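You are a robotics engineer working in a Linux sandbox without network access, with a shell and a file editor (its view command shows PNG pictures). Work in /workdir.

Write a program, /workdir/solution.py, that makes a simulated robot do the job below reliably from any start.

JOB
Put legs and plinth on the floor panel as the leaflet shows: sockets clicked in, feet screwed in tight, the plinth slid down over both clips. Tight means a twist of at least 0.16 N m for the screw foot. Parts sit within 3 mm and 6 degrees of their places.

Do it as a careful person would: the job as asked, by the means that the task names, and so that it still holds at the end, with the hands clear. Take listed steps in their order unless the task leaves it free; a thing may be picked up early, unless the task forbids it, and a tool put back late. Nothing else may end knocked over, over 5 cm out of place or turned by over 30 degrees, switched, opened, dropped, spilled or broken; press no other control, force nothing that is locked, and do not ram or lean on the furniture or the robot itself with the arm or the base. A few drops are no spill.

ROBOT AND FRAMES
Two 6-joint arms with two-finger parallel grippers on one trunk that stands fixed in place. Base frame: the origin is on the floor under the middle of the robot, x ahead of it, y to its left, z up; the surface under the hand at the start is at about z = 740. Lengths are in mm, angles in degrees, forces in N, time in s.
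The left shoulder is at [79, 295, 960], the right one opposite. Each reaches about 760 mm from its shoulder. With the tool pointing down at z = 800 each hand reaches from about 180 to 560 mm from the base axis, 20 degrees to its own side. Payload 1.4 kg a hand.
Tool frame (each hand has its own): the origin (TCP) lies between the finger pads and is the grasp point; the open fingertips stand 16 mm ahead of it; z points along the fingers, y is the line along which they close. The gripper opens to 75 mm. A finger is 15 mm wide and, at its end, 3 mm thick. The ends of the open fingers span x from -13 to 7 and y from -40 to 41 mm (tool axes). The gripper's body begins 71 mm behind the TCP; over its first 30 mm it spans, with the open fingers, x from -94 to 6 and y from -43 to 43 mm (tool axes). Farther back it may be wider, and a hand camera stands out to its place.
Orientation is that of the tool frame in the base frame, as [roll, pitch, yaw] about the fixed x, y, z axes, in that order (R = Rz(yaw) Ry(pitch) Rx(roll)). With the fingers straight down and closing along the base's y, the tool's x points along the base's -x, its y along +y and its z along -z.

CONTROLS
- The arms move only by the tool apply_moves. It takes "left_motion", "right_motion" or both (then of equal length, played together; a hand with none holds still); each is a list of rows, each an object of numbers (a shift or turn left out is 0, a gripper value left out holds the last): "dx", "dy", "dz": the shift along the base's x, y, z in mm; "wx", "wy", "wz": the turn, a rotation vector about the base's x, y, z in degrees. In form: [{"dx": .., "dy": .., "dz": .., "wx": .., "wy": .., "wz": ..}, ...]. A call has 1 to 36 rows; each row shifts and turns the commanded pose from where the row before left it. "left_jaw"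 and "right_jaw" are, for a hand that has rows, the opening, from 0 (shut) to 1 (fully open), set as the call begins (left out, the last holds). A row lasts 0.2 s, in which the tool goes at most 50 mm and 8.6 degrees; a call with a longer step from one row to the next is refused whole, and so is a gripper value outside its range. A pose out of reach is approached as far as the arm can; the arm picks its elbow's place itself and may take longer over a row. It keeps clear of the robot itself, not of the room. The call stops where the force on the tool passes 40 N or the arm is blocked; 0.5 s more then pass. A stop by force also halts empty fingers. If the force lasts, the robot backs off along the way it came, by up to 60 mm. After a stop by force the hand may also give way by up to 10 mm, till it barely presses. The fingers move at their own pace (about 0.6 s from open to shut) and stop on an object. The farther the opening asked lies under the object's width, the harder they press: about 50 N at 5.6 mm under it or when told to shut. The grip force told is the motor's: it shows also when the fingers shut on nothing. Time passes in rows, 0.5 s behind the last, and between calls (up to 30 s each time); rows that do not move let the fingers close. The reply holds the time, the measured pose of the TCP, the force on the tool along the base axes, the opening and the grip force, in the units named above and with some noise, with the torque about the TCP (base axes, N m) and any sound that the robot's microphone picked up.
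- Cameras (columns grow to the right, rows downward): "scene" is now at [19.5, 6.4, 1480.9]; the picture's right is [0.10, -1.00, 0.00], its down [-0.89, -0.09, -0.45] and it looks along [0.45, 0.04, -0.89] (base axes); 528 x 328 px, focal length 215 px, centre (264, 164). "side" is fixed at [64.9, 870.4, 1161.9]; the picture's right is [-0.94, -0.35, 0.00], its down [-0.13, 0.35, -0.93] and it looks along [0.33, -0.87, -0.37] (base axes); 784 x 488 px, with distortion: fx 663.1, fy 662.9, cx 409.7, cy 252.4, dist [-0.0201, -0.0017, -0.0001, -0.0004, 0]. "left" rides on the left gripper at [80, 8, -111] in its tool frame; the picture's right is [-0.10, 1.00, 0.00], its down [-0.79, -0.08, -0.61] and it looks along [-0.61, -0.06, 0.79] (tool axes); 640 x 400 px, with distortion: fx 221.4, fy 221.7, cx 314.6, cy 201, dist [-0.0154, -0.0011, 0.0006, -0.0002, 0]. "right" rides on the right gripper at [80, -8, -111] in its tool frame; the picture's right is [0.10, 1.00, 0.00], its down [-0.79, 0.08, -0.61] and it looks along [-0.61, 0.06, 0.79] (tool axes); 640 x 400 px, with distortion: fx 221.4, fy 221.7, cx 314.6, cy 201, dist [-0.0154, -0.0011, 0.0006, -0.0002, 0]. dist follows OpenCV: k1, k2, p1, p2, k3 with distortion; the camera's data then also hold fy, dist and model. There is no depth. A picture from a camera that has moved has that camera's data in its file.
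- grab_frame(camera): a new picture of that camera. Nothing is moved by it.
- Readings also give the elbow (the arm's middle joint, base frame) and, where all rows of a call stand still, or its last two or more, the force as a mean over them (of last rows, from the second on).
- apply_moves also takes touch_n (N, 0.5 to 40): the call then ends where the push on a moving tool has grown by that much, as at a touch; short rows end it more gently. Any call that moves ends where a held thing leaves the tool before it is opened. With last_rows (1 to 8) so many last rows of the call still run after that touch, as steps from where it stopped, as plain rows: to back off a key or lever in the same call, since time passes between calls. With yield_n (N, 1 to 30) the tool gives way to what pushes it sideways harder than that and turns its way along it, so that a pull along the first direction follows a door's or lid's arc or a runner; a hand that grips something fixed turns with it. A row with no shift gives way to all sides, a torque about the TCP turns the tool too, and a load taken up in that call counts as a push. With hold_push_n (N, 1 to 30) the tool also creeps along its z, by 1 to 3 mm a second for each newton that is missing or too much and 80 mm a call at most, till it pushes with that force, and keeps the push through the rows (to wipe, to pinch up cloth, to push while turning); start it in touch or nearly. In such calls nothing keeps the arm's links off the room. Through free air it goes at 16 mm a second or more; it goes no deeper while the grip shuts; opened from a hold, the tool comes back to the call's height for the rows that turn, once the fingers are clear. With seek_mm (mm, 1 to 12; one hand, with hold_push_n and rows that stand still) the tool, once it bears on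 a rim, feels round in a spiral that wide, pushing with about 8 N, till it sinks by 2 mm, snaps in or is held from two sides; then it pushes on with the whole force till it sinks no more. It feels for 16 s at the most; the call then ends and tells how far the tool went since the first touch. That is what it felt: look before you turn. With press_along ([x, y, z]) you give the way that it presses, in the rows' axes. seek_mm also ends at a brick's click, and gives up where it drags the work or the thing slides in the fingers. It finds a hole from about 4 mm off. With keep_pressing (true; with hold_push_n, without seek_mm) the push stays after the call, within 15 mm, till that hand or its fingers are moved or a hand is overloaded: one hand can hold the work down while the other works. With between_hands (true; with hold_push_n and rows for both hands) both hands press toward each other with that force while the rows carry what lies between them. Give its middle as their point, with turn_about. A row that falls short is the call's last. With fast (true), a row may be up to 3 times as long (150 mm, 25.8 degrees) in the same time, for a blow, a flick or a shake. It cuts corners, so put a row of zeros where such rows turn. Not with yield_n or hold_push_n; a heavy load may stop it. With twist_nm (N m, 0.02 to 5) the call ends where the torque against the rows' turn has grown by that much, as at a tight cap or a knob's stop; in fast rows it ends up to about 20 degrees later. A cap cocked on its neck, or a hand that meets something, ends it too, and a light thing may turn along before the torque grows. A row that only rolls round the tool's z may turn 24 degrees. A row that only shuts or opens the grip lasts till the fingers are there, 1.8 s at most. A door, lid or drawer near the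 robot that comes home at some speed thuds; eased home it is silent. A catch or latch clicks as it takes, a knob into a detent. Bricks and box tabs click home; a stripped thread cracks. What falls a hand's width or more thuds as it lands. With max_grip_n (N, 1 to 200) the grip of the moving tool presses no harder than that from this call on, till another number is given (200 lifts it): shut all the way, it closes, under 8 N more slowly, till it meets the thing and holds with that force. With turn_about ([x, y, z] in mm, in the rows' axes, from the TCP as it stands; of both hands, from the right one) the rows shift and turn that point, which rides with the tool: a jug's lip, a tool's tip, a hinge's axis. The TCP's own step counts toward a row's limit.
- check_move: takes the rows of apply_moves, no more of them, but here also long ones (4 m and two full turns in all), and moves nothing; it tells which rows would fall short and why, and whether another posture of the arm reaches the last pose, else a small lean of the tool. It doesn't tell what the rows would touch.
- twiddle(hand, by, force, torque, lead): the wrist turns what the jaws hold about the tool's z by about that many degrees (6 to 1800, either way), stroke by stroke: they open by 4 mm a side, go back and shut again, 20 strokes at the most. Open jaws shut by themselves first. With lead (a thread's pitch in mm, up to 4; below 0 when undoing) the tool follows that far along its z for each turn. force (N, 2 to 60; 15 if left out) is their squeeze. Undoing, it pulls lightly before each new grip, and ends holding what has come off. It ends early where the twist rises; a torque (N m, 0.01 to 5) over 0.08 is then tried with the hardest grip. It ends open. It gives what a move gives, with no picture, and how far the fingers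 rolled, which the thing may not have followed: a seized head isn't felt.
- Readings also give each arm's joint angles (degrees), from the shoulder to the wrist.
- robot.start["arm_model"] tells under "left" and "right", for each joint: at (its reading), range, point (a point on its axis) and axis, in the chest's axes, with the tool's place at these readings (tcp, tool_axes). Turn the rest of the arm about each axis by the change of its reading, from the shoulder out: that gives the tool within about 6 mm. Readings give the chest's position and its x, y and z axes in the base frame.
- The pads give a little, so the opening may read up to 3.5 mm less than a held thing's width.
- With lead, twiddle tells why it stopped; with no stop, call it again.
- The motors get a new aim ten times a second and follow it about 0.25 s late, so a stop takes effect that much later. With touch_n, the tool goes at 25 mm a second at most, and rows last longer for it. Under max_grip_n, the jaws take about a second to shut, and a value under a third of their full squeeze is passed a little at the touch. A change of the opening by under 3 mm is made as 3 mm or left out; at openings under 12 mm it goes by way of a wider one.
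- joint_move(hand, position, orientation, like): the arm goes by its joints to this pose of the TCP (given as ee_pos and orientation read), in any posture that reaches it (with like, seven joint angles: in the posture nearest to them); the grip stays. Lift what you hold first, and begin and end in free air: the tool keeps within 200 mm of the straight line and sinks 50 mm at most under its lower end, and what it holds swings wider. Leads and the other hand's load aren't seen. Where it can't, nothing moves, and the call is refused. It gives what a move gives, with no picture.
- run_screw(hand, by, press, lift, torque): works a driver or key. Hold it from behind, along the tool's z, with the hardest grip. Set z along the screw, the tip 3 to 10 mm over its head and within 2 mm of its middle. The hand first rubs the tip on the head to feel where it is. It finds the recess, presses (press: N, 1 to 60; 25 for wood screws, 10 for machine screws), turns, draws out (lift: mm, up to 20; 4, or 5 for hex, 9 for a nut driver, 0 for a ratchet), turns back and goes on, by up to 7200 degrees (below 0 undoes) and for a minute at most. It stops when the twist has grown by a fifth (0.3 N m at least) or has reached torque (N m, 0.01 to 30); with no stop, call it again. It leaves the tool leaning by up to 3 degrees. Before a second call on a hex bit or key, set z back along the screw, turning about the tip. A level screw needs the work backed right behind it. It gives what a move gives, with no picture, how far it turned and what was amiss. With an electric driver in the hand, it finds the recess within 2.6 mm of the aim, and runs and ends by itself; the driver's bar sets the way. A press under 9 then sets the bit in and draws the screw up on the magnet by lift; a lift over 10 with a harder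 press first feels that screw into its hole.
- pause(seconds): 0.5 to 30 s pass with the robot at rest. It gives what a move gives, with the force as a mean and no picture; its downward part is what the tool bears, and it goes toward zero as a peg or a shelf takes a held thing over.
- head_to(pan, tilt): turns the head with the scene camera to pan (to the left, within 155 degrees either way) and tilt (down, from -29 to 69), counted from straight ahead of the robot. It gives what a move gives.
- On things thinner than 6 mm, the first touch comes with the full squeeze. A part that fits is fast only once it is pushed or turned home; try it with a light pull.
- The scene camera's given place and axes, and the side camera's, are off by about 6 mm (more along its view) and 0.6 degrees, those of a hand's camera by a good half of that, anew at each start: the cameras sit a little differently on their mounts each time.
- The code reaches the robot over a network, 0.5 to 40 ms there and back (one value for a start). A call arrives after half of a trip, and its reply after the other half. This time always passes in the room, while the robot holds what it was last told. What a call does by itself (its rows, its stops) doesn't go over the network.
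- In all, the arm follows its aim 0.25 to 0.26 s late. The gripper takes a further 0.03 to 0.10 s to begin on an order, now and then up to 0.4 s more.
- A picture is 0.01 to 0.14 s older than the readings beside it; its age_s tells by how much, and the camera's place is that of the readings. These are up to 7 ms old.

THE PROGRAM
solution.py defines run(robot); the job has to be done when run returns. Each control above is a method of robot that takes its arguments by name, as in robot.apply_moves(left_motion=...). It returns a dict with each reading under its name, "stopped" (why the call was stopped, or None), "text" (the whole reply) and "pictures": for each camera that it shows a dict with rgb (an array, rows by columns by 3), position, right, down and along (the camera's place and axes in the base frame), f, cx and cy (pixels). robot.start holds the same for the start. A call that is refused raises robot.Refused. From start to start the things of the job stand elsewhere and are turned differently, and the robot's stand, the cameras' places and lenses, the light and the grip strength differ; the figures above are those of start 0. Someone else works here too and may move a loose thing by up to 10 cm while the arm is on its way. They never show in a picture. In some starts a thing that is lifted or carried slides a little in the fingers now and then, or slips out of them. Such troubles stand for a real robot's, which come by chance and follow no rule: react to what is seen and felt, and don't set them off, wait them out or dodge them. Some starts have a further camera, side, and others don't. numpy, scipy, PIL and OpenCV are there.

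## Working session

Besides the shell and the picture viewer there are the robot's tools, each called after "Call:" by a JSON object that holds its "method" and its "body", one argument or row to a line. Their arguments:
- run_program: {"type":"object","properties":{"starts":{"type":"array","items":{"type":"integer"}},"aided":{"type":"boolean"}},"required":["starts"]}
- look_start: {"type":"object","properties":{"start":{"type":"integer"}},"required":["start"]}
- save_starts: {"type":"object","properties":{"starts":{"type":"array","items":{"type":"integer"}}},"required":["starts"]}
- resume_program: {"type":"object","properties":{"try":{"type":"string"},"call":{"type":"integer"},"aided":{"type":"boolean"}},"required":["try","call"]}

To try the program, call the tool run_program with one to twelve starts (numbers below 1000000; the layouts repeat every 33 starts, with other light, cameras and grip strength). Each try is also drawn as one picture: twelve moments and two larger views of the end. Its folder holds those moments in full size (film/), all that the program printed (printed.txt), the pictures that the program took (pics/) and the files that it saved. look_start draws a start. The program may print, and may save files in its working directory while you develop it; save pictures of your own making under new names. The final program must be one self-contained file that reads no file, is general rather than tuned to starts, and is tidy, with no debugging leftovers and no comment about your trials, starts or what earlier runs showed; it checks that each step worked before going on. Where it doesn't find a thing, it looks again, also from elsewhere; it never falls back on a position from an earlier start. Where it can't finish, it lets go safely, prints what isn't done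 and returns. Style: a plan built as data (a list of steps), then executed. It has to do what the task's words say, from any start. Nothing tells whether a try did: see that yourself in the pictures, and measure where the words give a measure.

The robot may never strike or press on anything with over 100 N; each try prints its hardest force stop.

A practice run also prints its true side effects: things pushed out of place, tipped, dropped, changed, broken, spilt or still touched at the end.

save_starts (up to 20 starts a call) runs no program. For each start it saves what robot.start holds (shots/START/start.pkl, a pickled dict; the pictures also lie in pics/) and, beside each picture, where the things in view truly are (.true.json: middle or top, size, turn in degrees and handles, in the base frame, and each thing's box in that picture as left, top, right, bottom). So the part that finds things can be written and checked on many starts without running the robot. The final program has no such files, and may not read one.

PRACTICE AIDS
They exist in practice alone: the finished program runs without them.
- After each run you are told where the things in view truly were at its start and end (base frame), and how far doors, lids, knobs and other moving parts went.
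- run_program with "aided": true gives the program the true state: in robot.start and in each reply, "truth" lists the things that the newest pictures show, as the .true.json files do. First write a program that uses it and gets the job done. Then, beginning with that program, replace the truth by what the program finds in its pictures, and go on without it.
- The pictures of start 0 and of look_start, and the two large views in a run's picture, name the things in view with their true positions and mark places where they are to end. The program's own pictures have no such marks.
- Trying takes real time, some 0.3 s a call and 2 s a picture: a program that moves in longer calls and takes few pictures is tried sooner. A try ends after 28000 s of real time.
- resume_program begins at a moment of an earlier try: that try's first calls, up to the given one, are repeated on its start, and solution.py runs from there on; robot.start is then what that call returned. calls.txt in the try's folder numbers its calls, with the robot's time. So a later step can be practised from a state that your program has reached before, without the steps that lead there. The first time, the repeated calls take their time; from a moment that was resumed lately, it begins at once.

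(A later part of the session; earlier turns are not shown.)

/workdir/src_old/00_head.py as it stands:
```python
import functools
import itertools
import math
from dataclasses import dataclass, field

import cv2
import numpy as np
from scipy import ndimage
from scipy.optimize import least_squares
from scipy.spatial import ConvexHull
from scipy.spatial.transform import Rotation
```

```bash
cd /workdir; ls v/done; cat v/pe.txt | tail -60; echo; cat v/pl.txt | tail -120; ls runs | tail -20
```

```text
v/done
0 (47s) weak [0.84 0.87 0.96]
1 (45s) weak [0.86]
2 (1960s) weak [0.8]
3 (1930s) weak [0.79]
4 (96s) weak [0.87 0.91]
5 (73s) weak [0.85]
6 (84s) weak [0.86]
   BAD clip [ 561. -240.  755.] d[-6. -3. -1.] tilt 1/0 dy58 m0.87
7 (78s) weak []
   BAD socket [437. 349. 767.] d[0. 0. 0.] tilt 39/23 dy1 m0.77
8 (39s) weak []
   FALSE plinth [ 397. -329.  798.] d[-41.  -1.  -1.] tilt 0/0 dy-180 m0.61
   MISSED short plinth [438.0, -328.0, 799.0] t0
9 (63s) weak [0.81 0.96]
10 (49s) weak [0.9]
11 (38s) weak [0.92]
12 (54s) weak [0.83]
13 (37s) weak [0.72 0.94]
14 (34s) weak [0.89]
15 (35s) weak []
   FALSE plinth [ 448. -425.  800.] d[-34.  15.   1.] tilt 0/0 dy0 m0.62
   MISSED short plinth [482.0, -440.0, 799.0] t0
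16 (38s) weak [0.91]
17 (37s) weak [0.82 0.96]
19 (60s) weak [0.68 0.96]
20 (51s) weak []
23 (55s) weak [0.86 0.95 0.97]
24 (38s) weak [0.84]
28 (34s) weak []
   FALSE plinth [ 407. -407.  799.] d[42. -2. -0.] tilt 0/0 dy-180 m0.66
   MISSED short plinth [365.0, -405.0, 799.0] t0
29 (33s) weak [0.82]
30 (38s) weak [0.97]
32 (35s) weak [0.91]

0 x425 (12s) s:l6(lag109) s:l4(lag62) s:l16>r7 s:l8(lag121) t:l4 t:l7 t:l3 t:l5 c:r9 c:r7 p:r10 f:l6[l30,130] f:r4[r20,140] f:r4[l0,200] f:r3[r0,200]
1 x428 (11s) s:l4(lag61) s:l8(lag121) s:l8(lag119) s:l17>r7 t:l4 t:l7 t:l3 t:l5 c:r11 c:r10 p:r14 f:r7[l30,140] f:r4[r30,140] f:r4[l0,200] f:r3[r0,200]
2 x405 (14s) s:l6(lag108) s:l4(lag62) s:l16>r6 s:l11(lag120) t:l3 t:r6 t:l3 t:l27>l8 c:r9 c:r13 p:r8 f:r6[l20,150] f:r4[r20,150] f:r4[l0,200] f:r4[r0,200]
3 x420 (14s) s:l5(lag94) draw:r4 s:l5(lag60) s:l14(lag174) s:l16(lag183) t:l3 t:l5 t:l4 t:l6 c:r18>l6 c:r10 p:r11 f:l7[l20,140] f:r4[r30,130] f:r5[l0,200] f:r3[r0,200]
4 x396 (12s) s:l3(lag43) s:l6(lag102) s:l5(lag94) s:l15(lag181) t:l3 t:r7 t:l2 t:l26>l8 c:r11 c:r8 p:r17 f:r6[l10,200] f:r3[r10,190] f:r4[l0,200] f:r3[r0,200]
5 x420 (10s) s:l4(lag64) draw:l4 s:l7(lag109) s:l11(lag124) s:l17>r6 t:l4 t:l7 t:l4 t:l7 c:r10 c:r11 p:r9 f:r7[l20,140] f:r4[r20,150] f:r4[l0,200] f:r6[r0,200]
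6 x420 (15s) s:l10(lag135) draw:r3 s:l4(lag50) s:l18>r6 s:l21>l7 t:l4 t:l6 t:l4 t:l8 c:r20>l8 
     FAIL clip 2: no way was found to bring a clip to its place [([723.0, -228.0, 744.0], 6)]
     p:r9 f:r7[l20,140] f:r4[r20,150] f:r4[l0,200] f:r3[r0,200]
7 x412 (13s) s:l5(lag99) s:l4(lag57) s:l14(lag165) s:l8(lag99) t:l3 t:l6 t:l4 t:l5 c:r18>l6 
     FAIL clip 2: no way was found to bring a clip to its place [([630.0, -142.0, 744.0], 1)]
     p:r18 f:l6[l20,150] f:r4[r30,140] f:r4[l0,200] f:r3[r0,200]
8 x343 (10s) s:l5(lag62) s:l5(lag32) s:l6(lag104) s:l6(lag78) t:l3 t:l3 t:l3 t:l3 c:l9 c:r6 
     FAIL the plinth: no plinth was found []
     f:l4[l0,200] f:r4[r10,160] f:r5[l0,200] f:r3[r0,200]
9 x420 (13s) s:l9(lag120) draw:r4 s:l6(lag72) s:l15(lag178) aside:l8 s:l10(lag115) t:l3 t:l5 t:l7 t:r13 
     FAIL clip 1: no way was found to bring a clip to its place [([763.0, -172.0, 747.0], 7), ([672.0, -268.0, 755.0], 22)]
     
     FAIL clip 2: no way was found to bring a clip to its place [([672.0, -268.0, 755.0], 22)]
     p:r12 f:l6[l20,160] f:r4[r30,130] f:r6[l0,200] f:r5[r0,200]
10 x420 (11s) s:l5(lag83) draw:l3 s:l9(lag94) s:l20(lag185) 
     FAIL socket 1: no way was found to bring a socket to its place [([681.0, 354.0, 759.0], 24)]
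     t:l5 t:l3 t:l5 t:l8 c:r9 
     FAIL clip 2: no way was found to bring a clip to its place [([723.0, -165.0, 747.0], 1)]
     p:r3 f:r5[r40,120] f:r4[r0,200] f:r8[l20,150] f:r5[l0,200]
11 x436 (16s) s:l5(lag100) s:l5(lag56) s:l20>r8 s:l17(lag126) t:l4 t:l6 t:l3 t:l6 c:r20>l7 c:r22>r8 
     FAIL the plinth: no way was found to bring a plinth to its place [([536.0, -461.0, 750.0], 90)]
     f:l7[l30,140] f:r4[r30,130] f:r5[l0,200] f:r3[r0,200]
12 x379 (17s) s:l4(lag53) s:l7(lag100) s:l5(lag85) s:l16>r5 t:l3 t:l5 t:l3 t:l23>l8 c:r13 c:r18>r6 p:r7 f:r6[l10,200] f:r3[r10,180] f:r4[l0,200] f:r4[r0,200]
13 x418 (16s) s:l5(lag87) s:l4(lag53) s:l17(lag191) s:l11(lag135) t:l3 t:l4 t:l3 t:l29>r10 c:r7 c:r21>l7 p:r15 f:r4[l0,200] f:l6[l30,120] f:r3[r0,200] f:r4[r30,140]
14 x366 (22s) aside:l7 s:l4(lag40) s:l4(lag82) s:l5(lag85) s:l11(lag138) t:l4 t:l6 t:r9 t:l26>l8 c:r16>l5 c:r21>r7 p:r8 f:l6[l10,180] f:r3[r20,140] f:r4[l0,200] f:r3[r0,200]
15 x420 (13s) s:l7(lag122) draw:r4 s:l5(lag80) s:l17>r6 s:l10(lag121) t:l4 t:l7 t:l5 t:l12 c:r9 c:r7 
     FAIL the plinth: no plinth was found []
     f:r7[l30,130] f:r4[r20,140] f:r5[l0,200] f:r3[r0,200]
16 x389 (11s) s:l5(lag49) s:l8(lag111) s:l8(lag108) s:l18(lag186) t:l3 t:l6 t:l3 t:l5 c:r8 c:r6 p:r17 f:r6[l10,170] f:r3[r20,170] f:r4[l0,200] f:r3[r0,200]
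17 x420 (16s) s:l5(lag99) draw:r4 aside:l7 s:l4(lag59) s:l13(lag163) s:l15(lag129) t:l3 t:l6 t:r11 t:l27>l7 c:r20>l6 
     FAIL clip 2: no way was found to bring a clip to its place [([710.0, -194.0, 748.0], 5)]
     p:r12 f:l6[l20,160] f:r5[r30,130] f:r5[l0,200] f:r4[r0,200]
19 x420 (17s) s:l13(lag164) draw:r3 s:l6(lag71) s:l18>r6 aside:l6 s:l10(lag138) t:l4 t:r6 t:l3 t:l6 c:r20>l7 c:r21>r7 
     FAIL the plinth: no plinth was found []
     f:r6[l30,130] f:r4[r20,140] f:r4[l0,200] f:r4[r0,200]
20 x442 (13s) s:l4(lag54) s:l6(lag104) s:l7(lag107) s:l23>r10 t:l4 t:l6 t:l3 
     FAIL tube 4: no way was found to bring a tube to its place [([715.0, 293.0, 757.0], 90)]
     c:r18 c:r21>r9 
     FAIL the plinth: no way was found to bring a plinth to its place [([550.0, -461.0, 750.0], 90)]
     f:l6[l20,130] f:r5[r30,120] f:r5[l0,200] f:r3[r0,200]
23 x423 (12s) s:l4(lag82) s:l7(lag112) s:l20>r8 s:l15(lag170) t:l3 t:l4 t:l3 t:l8 c:r8 c:r25>l8 p:r14 f:r5[l0,200] f:l7[l30,140] f:r3[r0,200] f:r4[r30,140]
24 x352 (14s) s:l4(lag35) s:l5(lag78) s:l5(lag73) s:l10(lag132) t:l3 t:l5 t:l3 t:l25>l8 c:r9 c:r29>r7 p:r6 f:l4[l0,200] f:r4[r10,200] f:r4[l0,200] f:r4[r0,200]
28 x412 (10s) s:l4(lag52) s:l6(lag108) s:l7(lag102) s:l17>r7 t:l3 t:r6 t:l3 t:l5 c:r13 c:r9 
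     FAIL the plinth: no plinth was found []
     f:r6[l20,150] f:r4[r20,130] f:r4[l0,200] f:r3[r0,200]
29 x399 (11s) s:l5(lag91) s:l4(lag44) s:l15(lag171) s:l9(lag115) t:l3 t:l5 t:l3 t:l10 c:l10 c:r10 p:r9 f:l5[l20,140] f:r4[r20,160] f:r5[l0,200] f:r3[r0,200]
30 x420 (14s) s:l6(lag101) draw:r4 s:l3(lag48) s:l16(lag170) aside:l7 s:l9(lag109) t:l3 t:l5 t:r12 
     FAIL tube 4: no way was found to bring a tube to its place [([704.0, 288.0, 756.0], 90)]
     c:r13 c:r7 p:r15 f:l6[l20,160] f:r4[r30,140] f:r5[l0,200] f:r3[r0,200]
32 x369 (9s) s:l3(lag37) s:l5(lag88) s:l6(lag90) s:l11(lag138) t:l3 t:l5 t:l3 t:l4 c:r10 c:r8 p:r8 f:l6[l10,200] f:r3[r20,160] f:r5[l0,200] f:r3[r0,200]
026_start20
026_start23
026_start24
026_start28
026_start29
026_start30
027_start32
028_start32
029_start0
029_start1
029_start13
029_start15
029_start17
029_start2
029_start23
029_start26
029_start4
029_start6
029_start8
029_start9
```

```bash
cd /workdir; for s in 0 1 2 4 23; do echo "== $s"; ls runs/029_start$s 2>/dev/null | head -30; done; cat harness.py; cat lg.sh; cat mk.sh; free -g; ps aux | head -30
```

```text
== 0
cp0.pkl
log.txt
pics
printed.txt
solution.py
trace.txt
== 1
cp0.pkl
log.txt
pics
printed.txt
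solution.py
trace.txt
== 2
cp0.pkl
log.txt
pics
printed.txt
solution.py
trace.txt
== 4
cp0.pkl
log.txt
pics
printed.txt
solution.py
trace.txt
== 23
calls.txt
cp0.pkl
cp106.pkl
cp136.pkl
cp203.pkl
cp264.pkl
cp291.pkl
cp316.pkl
cp342.pkl
cp72.pkl
film
film.png
log.txt
pics
printed.txt
solution.py
trace.txt
views.pkl
import os, pickle, threading, time, traceback, sys, io
np.set_printoptions(precision=1, suppress=True, linewidth=200)
def watchdog(sec):
    t = threading.Timer(sec, lambda: os._exit(3)); t.daemon = True; t.start()
LOGF = []
def log(*a):
    if not LOGF: LOGF.append(open('log.txt', 'w'))
    print(*a, file=LOGF[0], flush=True)
class Spy:
    """counts calls; keeps truth"""
    def __init__(s, r): s.r = r; s.start = r.start; s.Refused = r.Refused; s.n = 0; s.pic = 0; s.t = 0; s.truth = list(r.start.get('truth') or []); s.calls = open('trace.txt', 'w')
    def __getattr__(s, k):
        f = getattr(s.r, k)
        def g(**a):
            try: d = f(**a)
            except s.Refused as e: s.n += 1; log('REFUSED', k, e); raise
            s.n += 1; s.t = d.get('time', s.t)
            if d.get('truth'): s.truth = d['truth']
            h = 'left' if 'left_motion' in a else 'right'
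            if k == 'apply_moves':
                print(s.n, s.t, h[0], len(a[h + '_motion']), {x: round(y, 2) for x, y in a.items() if 'motion' not in x} or '', d[h + '_ee_pos'], 'F', d[h + '_force'], 'T', d[h + '_torque'], 'o', d[h + '_opening'], d.get('heard') or '', d['stopped'] or '', file=s.calls, flush=True)
            if d.get('stopped') or d.get('heard'): log(f'   !! #{s.n}', d.get('stopped'), d.get('heard'))
            return d
        return g
G = globals(); SPY = []; DEPTH = [0]; VIEWS = []
NAMED = ['SOCKETS', 'TUBES', 'CLIPS', 'FEET', 'PLINTHS', 'BUMP']
CLASSES = ['Bench', 'Arm', 'Build', 'Part', 'Slot', 'Hold']
class P(pickle.Pickler):
    def persistent_id(s, o):
        if isinstance(o, Spy): return 'robot'
        if isinstance(o, (Kind, Shape)): return [n for n in NAMED if G[n] is o][0]
        if isinstance(o, type) and o.__name__ in CLASSES: return o.__name__
class U(pickle.Unpickler):
    def persistent_load(s, n): return SPY[0] if n == 'robot' else G[n]
def checkpoint(bench):
    for a in bench.arms: a.reply = {k: v for k, v in a.reply.items() if k != 'pictures'}
    P(open(f'cp{SPY[0].n}.pkl', 'wb')).dump(bench)
def brief(x):
    if isinstance(x, np.ndarray) and x.shape == (4, 4): return f'<{x[:3, 3].round(1)} y{heading(x[:, 0]):.0f} t{tilt_of(x):.0f}>'
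    if isinstance(x, Part): return f'{x.kind.name}{brief(x.place)}'
    if isinstance(x, (Slot, Arm)): return x.name
    if isinstance(x, Move):
        return f'Move({x.cost:.1f} {x.arm.name} w{x.width:.0f} at goal {turn_of(x.goal @ x.grasp @ DOWN).round()} {brief(x.goal)} {"last" if x.last else "rest"})'
    if isinstance(x, Fit): return f'Fit({x.support:.2f} n{x.seen:.0f})'
    if isinstance(x, Stroke): return f'Stroke({x.arm.name} {x.pitch} {x.first} {x.last})'
    if isinstance(x, (tuple, list)): return ' '.join(map(brief, x[:3])) if len(x) < 4 else ''
    if isinstance(x, (bool, np.bool_)) or x is None: return str(x)
    if isinstance(x, (float, int)): return f'{x:.1f}'
    return ''
def truth_near(kind, place):
    c = [t for t in SPY[0].truth if t['name'].endswith(kind.name)]
    if not c: return ''
    m = carry(place, kind.middle); t = min(c, key=lambda t: np.linalg.norm(np.array(t['centre']) - m))
    return f'TRUE d{(m - t["centre"]).round()} y{t["yaw"]:.0f} t{t["tilt"]}'
def trace(owner, name, post=None, pre=False):
    f = owner[name] if isinstance(owner, dict) else getattr(owner, name)
    def g(*a, **k):
        ind = ' ' * DEPTH[0]; t = time.time()
        if pre: log(f'{ind}{name}(', *filter(None, map(brief, a)), f') #{SPY[0].n}'); DEPTH[0] += 1
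        try: r = f(*a, **k)
        finally: DEPTH[0] -= pre
        if post: log(f'{ind}{name} #{SPY[0].n}', post(r, *a), *([f'({time.time() - t:.0f}s)'] if time.time() - t > 6 else []))
        return r
    if isinstance(owner, dict): owner[name] = g
    else: setattr(owner, name, g)
FITS = []
_locate = locate
def locate(shape, guess, *a, **k):
    f = _locate(shape, guess, *a, **k); FITS.append((shape, f, step_to(guess, f.place))); return f
def fits():
    s = ' '.join(f'{"" if sh in [k.shape for k in KINDS] else "P"}{f.support:.2f}/{f.seen:.0f}{d.round().astype(int)}'.replace('  ', ' ').replace('[ ', '[') for sh, f, d in FITS[-4:]); FITS.clear(); return s
_look = Arm.look
def look(arm):
    v = _look(arm); VIEWS.append((arm.name, SPY[0].n, v.joints, v.opening)); return v
Arm.look = look
def state(h, seat): return f'e{step_to(seat, h.place).round(1)} F{h.arm.force}'
for n in ('put_in', 'hang_plinth', 'tighten', 'draw_panel_near', 'put_aside', 'free_hands', 'set_down'): trace(G, n, pre=True)
trace(G, 'choose_part', lambda r, *a: brief(r[:2]))
trace(G, 'choose_stroke', lambda r, *a: brief(r))
trace(G, 'take', lambda h, b, p, m: f'o{h.arm.opening} e{step_to(p.place @ m.grasp, h.arm.tool).round(1)} tool {turn_of(h.arm.tool @ DOWN).round()}')
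trace(G, 'lift_off', lambda r, h: fits() + ' ' + truth_near(h.part.kind, h.place))
trace(G, 'work_down', lambda r, h, seat, *a: f'{r} ' + state(h, seat))
trace(G, 'click_in', lambda r, h, slot, seat: f'{r}')
trace(Hold, 'stir', lambda r, h, place, f, sw: f'{np.linalg.norm(sw[0]):.0f} ' + state(h, place))
trace(Hold, 'sight', lambda seat, h, *a: fits() + ' ' + state(h, seat))
trace(Stroke, 'spin', lambda r, s, foot, sink: f'o{s.arm.opening} F{s.arm.force} T{s.arm.torque[2]:.2f}')
trace(Stroke, 'pull', lambda r, s, foot: f'{r} yaw {s.yaw:.0f} F{s.arm.force} T{s.arm.torque[2]:.2f}')
trace(Bench, 'confirm', lambda r, b, p, *a: f'{r} {brief(p)} {fits()} ' + truth_near(p.kind, p.place))
trace(Bench, 'sits', lambda r, b, s, v, panel, l: f'{r} {s.name} {fits()} ' + truth_near(s.kind, s.nearest(panel, s.part.place)))
trace(Bench, 'plan_move', lambda r, b, p, *a: brief(r))
trace(Bench, 'calibrate', lambda r, b: brief(b.panel))
trace(Bench, 'survey', lambda r, b: f'panel {brief(b.panel)} missing {[(k.name, n) for k, n in b.missing().items()]}' + ''.join('\n      ' + brief(p) for p in b.loose))
_Step = Step
def Step(name, done, do):
    def do2():
        log(f'== {name} #{SPY[0].n} t={SPY[0].t} real={time.time() - T0:.0f}'); checkpoint(BENCH[0])
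        if any(name.startswith(s) for s in STOP_AT) or time.time() - T0 > LIMIT or BENCH[0].setbacks >= MAXSET: raise KeyboardInterrupt
        try: do()
        except Setback as e: log('SETBACK', e); raise
    return _Step(name, done, do2)
_Bench = Bench; BENCH = []; T0 = time.time(); RESUME = None; STOP_AT = (); LIMIT = 2700; MAXSET = 8
_run = run
def run(robot):
    watchdog(9000); SPY.append(Spy(robot)); spy = SPY[0]
    def make(_):
        if RESUME:
            G['Bench'] = _Bench; BENCH.append(U(open(f'/workdir/runs/{RESUME[0]}/cp{RESUME[1]}.pkl', 'rb')).load()); spy.n = RESUME[1]
        else: G['Bench'] = _Bench; BENCH.append(_Bench(spy))
        return BENCH[0]
    G['Bench'] = make
    try: _run(spy)
    except KeyboardInterrupt: pass
    except Exception: log(traceback.format_exc()); print('CRASH', traceback.format_exc()[-300:])
    log(f'END #{spy.n} t={spy.t} real={time.time() - T0:.0f}')
    pickle.dump(dict(views=VIEWS, errors=[a.build.errors for a in BENCH[0].arms], mounts=[a.build.stated_mount for a in BENCH[0].arms], white=[a.white for a in BENCH[0].arms]), open('views.pkl', 'wb'))
#!/bin/bash
# lg.sh START [RUN]
d=$(ls -d /workdir/runs/${2:-*}_start$1 | tail -1); sed 's/\([^ ]\)  */\1 /g; s/\[ /[/g; s/ \]/]/g; s/-0\. /0 /g; s/\. / /g; s/\.\]/]/g' $d/log.txt
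#!/bin/bash
cd /workdir; (for f in src/*.py; do cat $f; echo; echo; done; cat harness.py "$@") > solution.py; python3 -m py_compile solution.py
               total        used        free      shared  buff/cache   available
Mem:               3           0           3           0           0           3
Swap:              0           0           0
USER       PID %CPU %MEM    VSZ   RSS TTY      STAT START   TIME COMMAND
root         1  0.3  0.3  66248 13940 ?        S<Ll Dec28   2:32 /process_api --firecracker-init --addr 0.0.0.0:2024 --max-ws-buffer-size 32768 --block-local-connections --log-vsock-port 5002 --control-vsock-port 5001 --listen-vsock-port 2024 --tcp-readiness-only --auth-required
root         2  0.0  0.0      0     0 ?        S    Dec28   0:00 [kthreadd]
root         3  0.0  0.0      0     0 ?        S    Dec28   0:00 [pool_workqueue_release]
root         4  0.0  0.0      0     0 ?        I<   Dec28   0:00 [kworker/R-rcu_gp]
root         5  0.0  0.0      0     0 ?        I<   Dec28   0:00 [kworker/R-sync_wq]
root         6  0.0  0.0      0     0 ?        I<   Dec28   0:00 [kworker/R-kvfree_rcu_reclaim]
root         7  0.0  0.0      0     0 ?        I<   Dec28   0:00 [kworker/R-slub_flushwq]
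root         8  0.0  0.0      0     0 ?        I<   Dec28   0:00 [kworker/R-netns]
root        10  0.0  0.0      0     0 ?        I<   Dec28   0:00 [kworker/0:0H-kblockd]
root        13  0.0  0.0      0     0 ?        I<   Dec28   0:00 [kworker/R-mm_percpu_wq]
root        14  0.0  0.0      0     0 ?        S    Dec28   0:00 [ksoftirqd/0]
root        15  0.0  0.0      0     0 ?        I    Dec28   0:05 [rcu_preempt]
root        16  0.0  0.0      0     0 ?        S    Dec28   0:00 [rcu_exp_par_gp_kthread_worker/0]
root        17  0.0  0.0      0     0 ?        S    Dec28   0:00 [rcu_exp_gp_kthread_worker]
root        18  0.0  0.0      0     0 ?        S    Dec28   0:00 [migration/0]
root        19  0.0  0.0      0     0 ?        I<   Dec28   0:00 [kworker/R-vmap_drain]
root        20  0.0  0.0      0     0 ?        I<   Dec28   0:00 [kworker/R-vmap_drain_helpers]
root        21  0.0  0.0      0     0 ?        S    Dec28   0:00 [cpuhp/0]
root        22  0.0  0.0      0     0 ?        S    Dec28   0:00 [cpuhp/1]
root        23  0.0  0.0      0     0 ?        S    Dec28   0:00 [migration/1]
root        24  0.0  0.0      0     0 ?        S    Dec28   0:00 [ksoftirqd/1]
root        26  0.0  0.0      0     0 ?        I<   Dec28   0:00 [kworker/1:0H-kblockd]
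root        27  0.0  0.0      0     0 ?        S    Dec28   0:00 [kdevtmpfs]
root        28  0.0  0.0      0     0 ?        I<   Dec28   0:00 [kworker/R-inet_frag_wq]
root        29  0.0  0.0      0     0 ?        I    Dec28   0:00 [rcu_tasks_kthread]
root        30  0.0  0.0      0     0 ?        I    Dec28   0:00 [rcu_tasks_rude_kthread]
root        31  0.0  0.0      0     0 ?        I<   Dec28   0:00 [kworker/R-cgroup_pidlist_destroy]
root        32  0.0  0.0      0     0 ?        S    Dec28   0:00 [kauditd]
root        33  0.0  0.0      0     0 ?        S<   Dec28   0:00 [pr/ttyS0]
```

```bash
cd /workdir; dmesg 2>/dev/null | tail -20; for s in 0 1 2 4 6 8 9 13 15 17 26; do echo "== $s"; tail -3 runs/029_start$s/log.txt | cut -c1-200; tail -2 runs/029_start$s/printed.txt; ls -la --time-style=full-iso runs/029_start$s/log.txt | cut -c30-; done; ./lg.sh 23 | grep -E "^==|END|SETBACK"
```

```text
== 0
== find the panel and the parts #0 t=0 real=0
free_hands( ) #0
calibrate #61 <[424.9   0.8 758. ] y-92 t0> (144s)
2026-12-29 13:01:15.337862989 +0000 runs/029_start0/log.txt
== 1
== find the panel and the parts #0 t=0 real=1
free_hands( ) #0
026-12-29 12:59:40.092799143 +0000 runs/029_start1/log.txt
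== 2
== find the panel and the parts #0 t=0 real=0
free_hands( ) #0
calibrate #64 <[405.4  -1.1 758. ] y-90 t0> (142s)
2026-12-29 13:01:12.913862887 +0000 runs/029_start2/log.txt
== 4
== find the panel and the parts #0 t=0 real=0
free_hands( ) #0
calibrate #61 <[396.8   5.3 758. ] y-90 t0> (165s)
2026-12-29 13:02:01.265864927 +0000 runs/029_start4/log.txt
== 6
== find the panel and the parts #0 t=0 real=0
free_hands( ) #0
calibrate #61 <[501.9   3.7 758. ] y-91 t0> (169s)
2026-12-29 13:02:05.361865099 +0000 runs/029_start6/log.txt
== 8
SETBACK the left arm was stopped: out of reach
== find the panel and the parts #29 t=62.2 real=76
free_hands( ) #29
find the panel and the parts: the left arm was stopped: out of reach
find the panel and the parts: the left arm was stopped: out of reach
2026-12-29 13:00:31.031091367 +0000 runs/029_start8/log.txt
== 9
== find the panel and the parts #0 t=0 real=0
free_hands( ) #0
calibrate #61 <[512.6  48.5 758. ] y-90 t0> (145s)
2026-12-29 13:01:16.829863052 +0000 runs/029_start9/log.txt
== 13
== find the panel and the parts #0 t=0 real=0
free_hands( ) #0
calibrate #61 <[418.3  57.7 758. ] y-6 t0> (147s)
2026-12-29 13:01:18.405863119 +0000 runs/029_start13/log.txt
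== 15
== find the panel and the parts #0 t=0 real=0
free_hands( ) #0
026-12-29 12:59:42.746599121 +0000 runs/029_start15/log.txt
== 17
== find the panel and the parts #0 t=0 real=0
free_hands( ) #0
026-12-29 12:59:42.660799360 +0000 runs/029_start17/log.txt
== 26
== find the panel and the parts #0 t=0 real=0
free_hands( ) #0
calibrate #61 <[377.2  90.8 758. ] y-92 t0> (165s)
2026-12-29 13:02:00.237864883 +0000 runs/029_start26/log.txt
== find the panel and the parts #0 t=0 real=0
== put in socket 3 #72 t=190.8 real=2030
== put in socket 1 #106 t=272.4 real=2115
== put in socket 4 #136 t=325.4 real=2182
== put in socket 2 #203 t=463.6 real=2353
== put in tube 1 #264 t=597.8 real=2543
== put in tube 2 #291 t=651.2 real=2611
== put in tube 3 #316 t=704.0 real=2694
== put in tube 4 #342 t=754.1 real=2776
END #342 t=754.1 real=2776
```

```bash
cd /workdir; cat src/00_head.py src/10_geometry.py src/20_parts.py src/25_kinematics.py
```

```text
import contextlib
import functools
import itertools
import math
from collections.abc import Callable
from dataclasses import dataclass

import cv2
import numpy as np
from scipy import ndimage
from scipy.optimize import least_squares
from scipy.spatial import ConvexHull
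from scipy.spatial.transform import Rotation
# ---------------------------------------------------------------- geometry

UP = np.array([0.0, 0.0, 1.0])


def turn(vector):
    """Rotation matrix of a rotation vector in degrees."""
    return cv2.Rodrigues(np.radians(np.array(vector, float)))[0]


def turn_of(matrix):
    """Rotation vector, in degrees, of a rotation matrix or a pose."""
    return np.degrees(Rotation.from_matrix(matrix[:3, :3]).as_rotvec())


def pose(place=(0, 0, 0), rotation=(0, 0, 0)):
    """4x4 pose from a place and a rotation matrix or vector."""
    result = np.eye(4)
    result[:3, :3] = turn(rotation) if np.ndim(rotation) == 1 else rotation
    result[:3, 3] = place
    return result


def yawed(degrees):
    return pose(rotation=(0, 0, degrees))


def inverse(p):
    return np.linalg.inv(p)


def carry(p, points):
    """Points of the frame p (or of each of many frames), in the frame that p is given in."""
    origin = p[:3, 3] if p.ndim == 2 else p[..., None, :3, 3]
    return np.asarray(points, float) @ np.swapaxes(p[..., :3, :3], -1, -2) + origin


def nudged(p, step):
    """p shifted by step[:3] and turned about its origin by step[3:], in world axes (also for many steps)."""
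    step = np.asarray(step, float)
    result = np.broadcast_to(p, (*step.shape[:-1], 4, 4)).copy()
    result[..., :3, :3] = Rotation.from_rotvec(step[..., 3:], True).as_matrix() @ p[..., :3, :3]
    result[..., :3, 3] += step[..., :3]
    return result


def shifted(p, shift):
    result = p.copy()
    result[..., :3, 3] += shift
    return result


def raised(p, height):
    return shifted(p, UP * height)


def step_to(a, b):
    """The step with which nudged() takes a to b."""
    return np.r_[b[:3, 3] - a[:3, 3], turn_of(b[:3, :3] @ a[:3, :3].T)]


def unit(vectors):
    return vectors / (np.linalg.norm(vectors, axis=-1, keepdims=True) + 1e-12)


def heading(vector):
    return math.degrees(math.atan2(vector[1], vector[0]))


def tilt_of(p):
    return math.degrees(math.acos(np.clip(p[2, 2], -1, 1)))


def wrapped(angle, period=360):
    return (angle + period / 2) % period - period / 2


def ring(radius, z, sides=40, phase=0.0):
    angles = np.radians(phase) + np.arange(sides) * 2 * np.pi / sides
    return np.c_[radius * np.cos(angles), radius * np.sin(angles), np.full(sides, z)]


def prism(radius, low, high, sides=40, phase=0.0):
    return np.r_[ring(radius, low, sides, phase), ring(radius, high, sides, phase)]


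def box(xs, ys, zs):
    return np.array(list(itertools.product(xs, ys, zs)), float)


class Shape:
    """A union of convex solids, with the rims of its holes and points along all its edges."""

    def __init__(self, solids, rims=(), spacing=2.5):
        self.solids, self.rims, self.planes, lines = solids, rims, [], []
        for vertices in solids:
            hull = ConvexHull(vertices)
            self.planes.append(np.unique(hull.equations.round(6), axis=0))
            for face, others in enumerate(hull.neighbors):
                for corner, other in enumerate(others):
                    first, second = hull.equations[[face, other], :3]
                    if face < other and first @ second < 0.9999:
                        ends = vertices[np.delete(hull.simplices[face], corner)]
                        lines.append((*ends, first, second, first @ second > 0.95))
        for loop, normal in rims:
            lines += [(a, b, normal, normal, False) for a, b in zip(loop, np.roll(loop, 1, 0))]
        rows = []
        for a, b, first, second, smooth in lines:
            length = np.linalg.norm(b - a)
            count = math.ceil(length / spacing)
            rows += [np.r_[a + (b - a) * (k + 0.5) / count, (b - a) / length, first, second,
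                           smooth, length / count] for k in range(count)]
        rows = np.array(rows)
        self.points, self.tangents, self.first, self.second = np.split(rows[:, :12], 4, axis=1)
        self.smooth, self.lengths = rows[:, 12] > 0, rows[:, 13]
        self.corners = np.concatenate(solids)
        self.radius = np.linalg.norm(self.corners, axis=1).max()

    def hides(self, points, eye, margin):
        """Which points the shape, grown by margin, hides from the eye (all in its own frame)."""
        hidden = np.zeros(len(points), bool)
        for planes in self.planes:
            near = points @ planes[:, :3].T + planes[:, 3] - margin
            slope = near - (planes[:, :3] @ eye + planes[:, 3] - margin) + 1e-9
            crossing = near / slope
            enter = np.where(slope > 0, crossing, 0).max(1)
            leave = np.where(slope < 0, crossing, 1).min(1)
            hidden |= np.maximum(enter, 0) < np.minimum(leave, 1)
        return hidden

    def distance(self, points):
        """Roughly how far the points (in its own frame) lie outside of the shape."""
        return np.min([(points @ p[:, :3].T + p[:, 3]).max(-1) for p in self.planes], axis=0)

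    def edges_from(self, eye):
        """Indices of the edge points that can be seen from the eye."""
        sight = eye - self.points
        first, second = (sight * self.first).sum(1) > 0, (sight * self.second).sum(1) > 0
        chosen = np.flatnonzero(np.where(self.smooth, first ^ second, first | second))
        return chosen[~self.hides(self.points[chosen], eye, -0.15)]


def surface_points(vertices, spacing):
    """Points on the faces of a convex solid, about that far apart."""
    hull, points = ConvexHull(vertices), []
    for a, b, c in vertices[hull.simplices]:
        count = math.ceil(2 * max(np.linalg.norm([b - a, c - a, c - b], axis=1)) / spacing)
        points += [a + (i * (b - a) + j * (c - a)) / count for i in range(count + 1) for j in range(count + 1 - i)]
    points = np.r_[vertices[hull.vertices], points]
    return points[np.unique((points / spacing).round(), axis=0, return_index=True)[1]]
# ---------------------------------------------------------------- the parts
# Each part's frame has its z axis up as the part is to end, and its origin on the face that seats.

TABLE_Z, TRAY_Z, PANEL_Z = 740.0, 749.5, 758.0
LEG_PLACES = ((-105, 80), (105, 80), (-105, -100), (105, -100))  # the first two: plinth side (+y)
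PEG_OFFSETS = (-25, 25)
PEG_LENGTH, PLATE, BOSS_TOP = 10, 4, 25.3
HEX_LENGTH, TUBE_LENGTH = 18.5, 90
CLIP_HEIGHT, TAB_END = 14, 37
FOOT_HEIGHT, DISC = 42, 12
BOARD = 16

HOLES = np.array([(x, y + offset, 0) for x, y in LEG_PLACES for offset in PEG_OFFSETS], float)
PANEL = Shape([box((-149, 149), (-150, 150), (-18, 0))], [(ring(5, 0, 16) + hole, UP) for hole in HOLES], 5)
SOCKET = Shape(
    [box((-26.5, 26.5), (-34.5, 34.5), (0.1, PLATE - 0.1)), prism(20.8, PLATE - 0.1, BOSS_TOP),
     *(prism(4.5, -PEG_LENGTH, 0, 24) + (0, y, 0) for y in PEG_OFFSETS)],
    [(ring(16.7, BOSS_TOP, 6, 30), UP)])
TUBE = Shape([prism(15, 0, HEX_LENGTH, 6, 30), prism(16.5, HEX_LENGTH, TUBE_LENGTH)], [(ring(12.3, TUBE_LENGTH), UP)])
CLIP = Shape(
    [prism(21, 0, CLIP_HEIGHT), box((-3.5, 3.5), (21, TAB_END - 3), (3, 11)),
     box((-10, 10), (TAB_END - 3, TAB_END), (0, CLIP_HEIGHT))],
    [(ring(16.8, CLIP_HEIGHT), UP), (ring(16.8, 0), -UP)])
FOOT = Shape([prism(27, FOOT_HEIGHT - DISC, FOOT_HEIGHT), prism(11, 0, FOOT_HEIGHT - DISC)])
PLINTH = Shape(
    [box((-149, 149), (0, BOARD), (0, 100)),
     *(box((x + side * 4.7, x + side * 14.7), (-9, 0), (21, 51)) for x in (-105, 105) for side in (-1, 1))], spacing=5)


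@dataclass(eq=False)
class Kind:
    """A sort of part."""

    name: str
    shape: Shape
    count: int
    colour: str
    period: float  # it is the same again after this turn about its z axis
    rests: tuple  # (share, least, greatest) tilt of its z axis as it may lie about
    stands: tuple  # turns from upright in which it can be set down
    seat: float  # height of its origin over the panel when it has been put in
    entry: float  # height over the seat at which it first meets what takes it
    weight: float = 0.3

    @property
    def middle(self):
        return (self.shape.corners.min(0) + self.shape.corners.max(0)) / 2

    @property
    def round(self):
        return self.period <= 60


UPRIGHT = (0, 0, 0)
SOCKETS = Kind("socket", SOCKET, 4, "dark", 180, ((4, 0, 4), (5, 8, 48), (1, 60, 110), (1, 176, 180)),
               ((0, 24, 0), (0, -24, 0)), 0, PEG_LENGTH)
TUBES = Kind("tube", TUBE, 4, "grey", 60, ((2, 0, 3), (4, 88, 92), (2, 10, 170), (1, 177, 180)),
             (UPRIGHT, (90, 0, 0), (0, 90, 0)), 6, 20)
CLIPS = Kind("clip", CLIP, 2, "orange", 360, ((1, 0, 3), (2, 3, 28)), (UPRIGHT,), 26, 70)
FEET = Kind("foot", FOOT, 4, "dark", 20, ((2, 0, 3), (2, 55, 70), (1, 177, 180)),
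            (UPRIGHT, (62, 0, 0), (0, 62, 0)), 80, 16)
PLINTHS = Kind("plinth", PLINTH, 1, "blue", 360, ((1, 0, 2), (1, 88, 92)), (UPRIGHT,), 0, 27, weight=3.0)
KINDS = (SOCKETS, TUBES, CLIPS, FEET, PLINTHS)
THREAD_LENGTH, THREAD_TURN = 12, 1440


@dataclass(eq=False)
class Part:
    kind: Kind
    place: np.ndarray


@dataclass(eq=False)
class Slot:
    """A part's place on the panel. fast: the part in it has been clicked or screwed home; turned: by how far."""

    name: str
    kind: Kind
    spot: tuple
    part: Part = None
    fast: bool = False
    turned: float = 0
    doubts: int = 0

    @property
    def done(self):
        return self.part is not None and (self.fast or self.kind is not FEET)

    def poses(self, panel):
        """The ways that a part can sit in it."""
        sunk = THREAD_LENGTH * self.turned / THREAD_TURN
        return [panel @ pose((*self.spot, self.kind.seat - sunk), (0, 0, yaw)) for yaw in range(0, 360, self.kind.period)]

    def nearest(self, panel, place):
        return min(self.poses(panel), key=lambda seat: abs(step_to(seat, place)[5]))

    def has_entered(self, panel, place):
        """Whether a part at that place has found its way in, though it may not be home."""
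        step = step_to(self.nearest(panel, place), place)
        return np.hypot(*step[:2]) < 5 and step[2] < self.kind.entry - 2.5 and tilt_of(place) < 6

    def holds(self, seat, place, leeway=1.0):
        """Whether a part at that place is home."""
        limits = np.array([3, 3, 3, 4, 4, 180 if self.kind.round else 4])
        return bool((np.abs(step_to(seat, place)) < leeway * limits).all())


@functools.cache
def panel_with(slots):
    """The panel and the parts in these slots as one shape."""
    things = [(PANEL, pose()), *((slot.kind.shape, slot.poses(pose())[0]) for slot in slots)]
    return Shape([carry(place, solid) for shape, place in things for solid in shape.solids],
                 [(carry(place, loop), normal) for shape, place in things for loop, normal in shape.rims], 4)
# ---------------------------------------------------------------- the arms' build

JOINT_LOW = np.array([-148, -88, 18, -88, 2, -118.0])
JOINT_HIGH = np.array([173, 118, 175, 88, 178, 118.0])
UPPER_ARM, FOREARM, WRIST_LINK = 264, (245, 60), 74
STIFFNESS = np.array([80, 80, 80, 10, 10, 10.0])  # N m per radian
WRIST_IN_TOOL = np.array([-44, 0, -166.25])
DOWN = pose(rotation=(0, 180, 0))

FINGER_TIP = np.r_[box((-4, 6), (0, 3), (16,)), box((-25, 6), (0, 8), (-10,))]
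FINGER = np.r_[box((-4, 6), (0, 3), (16,)), box((-46, 6), (0, 19), (-35,)), box((-50, 6), (0, 26), (-50, -62))]
FINGER_BACK = np.r_[box((-46,), (0, 19), (-35,)), box((-94, -46), (0, 26), (-50, -66))]
PALM = box((-94, 8), (-45, 45), (-105, -68))
WRIST = box((-84, -4), (-40, 40), (-140, -105))
CAMERA_STALK = box((0, 97), (-24, 24), (-135, -94))


def pointing(yaw=0.0, pitch=0.0, roll=0.0):
    """Turn of a tool that points down, then leans sideways by roll and toward its yaw by pitch."""
    return yawed(yaw) @ pose(rotation=(0, -pitch, 0)) @ pose(rotation=(roll, 0, 0)) @ DOWN


def both_fingers(points, opening):
    one = points + (0, opening / 2, 0)
    return [one, one * (1, -1, 1)]


@functools.cache
def hand_shape(opening):
    return Shape([*both_fingers(FINGER, opening), *both_fingers(FINGER_BACK, opening), PALM, WRIST], spacing=50)


def link_poses(side, joints):
    """For joint readings (n x 6): the tool's poses, and the places of shoulder, elbow and both wrist joints."""
    q = np.atleast_2d(joints)
    azimuth = np.radians(-side * q[:, 0])
    outward = np.c_[np.cos(azimuth), np.sin(azimuth), np.zeros(len(q))]

    def link(out, up, lean):
        cos, sin = np.cos(np.radians(lean))[:, None], np.sin(np.radians(lean))[:, None]
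        return outward * (out * cos + up * sin) + UP * (up * cos - out * sin)

    lean = q[:, 1:4].sum(1) - 180
    shoulder = (60, 300 * side, 960) + 20 * outward
    elbow = shoulder + link(0, UPPER_ARM, q[:, 1])
    knuckle = elbow + link(*FOREARM, q[:, 1] + q[:, 2] - 90)
    wrist = knuckle + link(0, -WRIST_LINK, lean)
    angles = np.c_[-side * q[:, 0], lean, side * (q[:, 4] - 90)]
    axes = Rotation.from_euler("ZYX", angles, True) * Rotation.from_rotvec(np.outer(side * q[:, 5], UP), True)
    tool = np.tile(np.eye(4), (len(q), 1, 1))
    tool[:, :3, :3] = axes.as_matrix() @ DOWN[:3, :3]
    tool[:, :3, 3] = wrist - tool[:, :3, :3] @ WRIST_IN_TOOL
    return tool, np.stack([shoulder, elbow, knuckle, wrist], 1)


def read_pose(side, joints):
    """The tool's pose as the robot reckons it from the joint readings."""
    tool = link_poses(side, joints)[0]
    return tool if np.ndim(joints) == 2 else tool[0]


def read_joints(side, tool):
    """The inverse of read_pose. Out of reach, the elbow's angle comes out under its limit."""
    x, y, z = np.moveaxis(tool[..., :3, 3] + tool[..., :3, :3] @ WRIST_IN_TOOL - (60, 300 * side, 960), -1, 0)
    azimuth = np.arctan2(y, x)
    axes = tool[..., :3, :3] @ DOWN[:3, :3]
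    cos, sin = np.cos(azimuth)[..., None], np.sin(azimuth)[..., None]
    out, across = cos * axes[..., 0, :] + sin * axes[..., 1, :], cos * axes[..., 1, :] - sin * axes[..., 0, :]
    lean = np.arctan2(out[..., 2], axes[..., 2, 2])
    roll, spin = np.arcsin(np.clip(-across[..., 2], -1, 1)), np.arctan2(across[..., 0], across[..., 1])
    x, z = np.hypot(x, y) - 20 + WRIST_LINK * np.sin(lean), z + WRIST_LINK * np.cos(lean)
    span, forearm = np.hypot(x, z), np.hypot(*FOREARM)

    def corner(a, b, opposite):
        return np.arccos(np.clip((a ** 2 + b ** 2 - opposite ** 2) / (2 * a * b), -1, 1))

    shoulder = np.pi / 2 - np.arctan2(z, x) - corner(span, UPPER_ARM, forearm)
    elbow = np.pi - corner(UPPER_ARM, forearm, span) + math.atan2(FOREARM[1], FOREARM[0])
    return np.degrees(np.stack([-side * azimuth, shoulder, elbow, lean + np.pi - shoulder - elbow,
                                np.pi / 2 + side * roll, side * spin], -1))


def joint_room(joints):
    """Degrees left to the nearest joint limit."""
    return np.minimum(joints - JOINT_LOW, JOINT_HIGH - joints).min(-1)


class Build:
    """One arm as it truly is. Its errors: joint zeros (6), the camera's place and turn (6),
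    the base's lean and place (5), and how much more than usual four joints give under weight."""

    SPREAD = np.array([1, 1, 1, 3, 3, 3, 4, 4, 4, 0.5, 0.5, 0.5, 1, 1, 10, 10, 10, 0.03, 0.06, 0.2, 0.2])
    USUAL_GIVE = np.array([0.05, 0.12, 0.33, 0.25])

    def __init__(self, side, stated_mount, errors=np.zeros(len(SPREAD))):
        self.side, self.stated_mount, self.errors = side, stated_mount, errors
        self.mount = nudged(stated_mount, errors[6:12])
        foot = np.array([60, 300 * side, 900.0])
        self.stand = pose(foot + errors[14:17], (*errors[12:14], 0)) @ pose(-foot)

    def with_errors(self, errors):
        return Build(self.side, self.stated_mount, errors)

    def offsets(self, joints):
        """What the joints' true angles have over their readings."""
        _, shoulder, elbow, pitch, roll, _ = np.radians(np.moveaxis(joints, -1, 0))
        lean = shoulder + elbow + pitch
        at_wrist = np.sin(lean) * (0.97 + 0.63 * np.sin(roll))
        at_elbow = at_wrist + 5.1 * np.sin(shoulder + elbow - 0.24)
        torques = np.stack([at_elbow + 8.5 * np.sin(shoulder), at_elbow, at_wrist,
                            -0.63 * np.cos(roll) * np.cos(lean)], -1)
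        result = np.zeros_like(joints) + self.errors[:6]
        result[..., 1:5] += torques * (self.USUAL_GIVE + self.errors[17:]) + 0.12 * np.tanh(torques / 0.08)
        return result

    def tool(self, joints):
        return self.stand @ read_pose(self.side, joints + self.offsets(joints))

    def camera(self, joints):
        return self.tool(joints) @ self.mount

    def joints(self, tool):
        true = read_joints(self.side, inverse(self.stand) @ tool)
        return true - self.offsets(true - self.offsets(true - self.errors[:6]))

    def links(self, joints):
        tool, places = link_poses(self.side, joints + self.offsets(joints))
        return self.stand @ tool, carry(self.stand, places)

    def strain(self, joints, point, force, torque=(0, 0, 0)):
        """By how much the joints' aims must lead for the tool to exert a force (at a point) and a torque."""
        tool = self.tool(joints)
        moment = np.cross(point - tool[:3, 3], force) / 1000 + torque
        steps = np.array([step_to(tool, moved) for moved in self.tool(joints + 0.1 * np.eye(6))]) / 0.1
        return np.degrees((np.degrees(steps[:, :3]) @ force / 1000 + steps[:, 3:] @ moment) / STIFFNESS)
```

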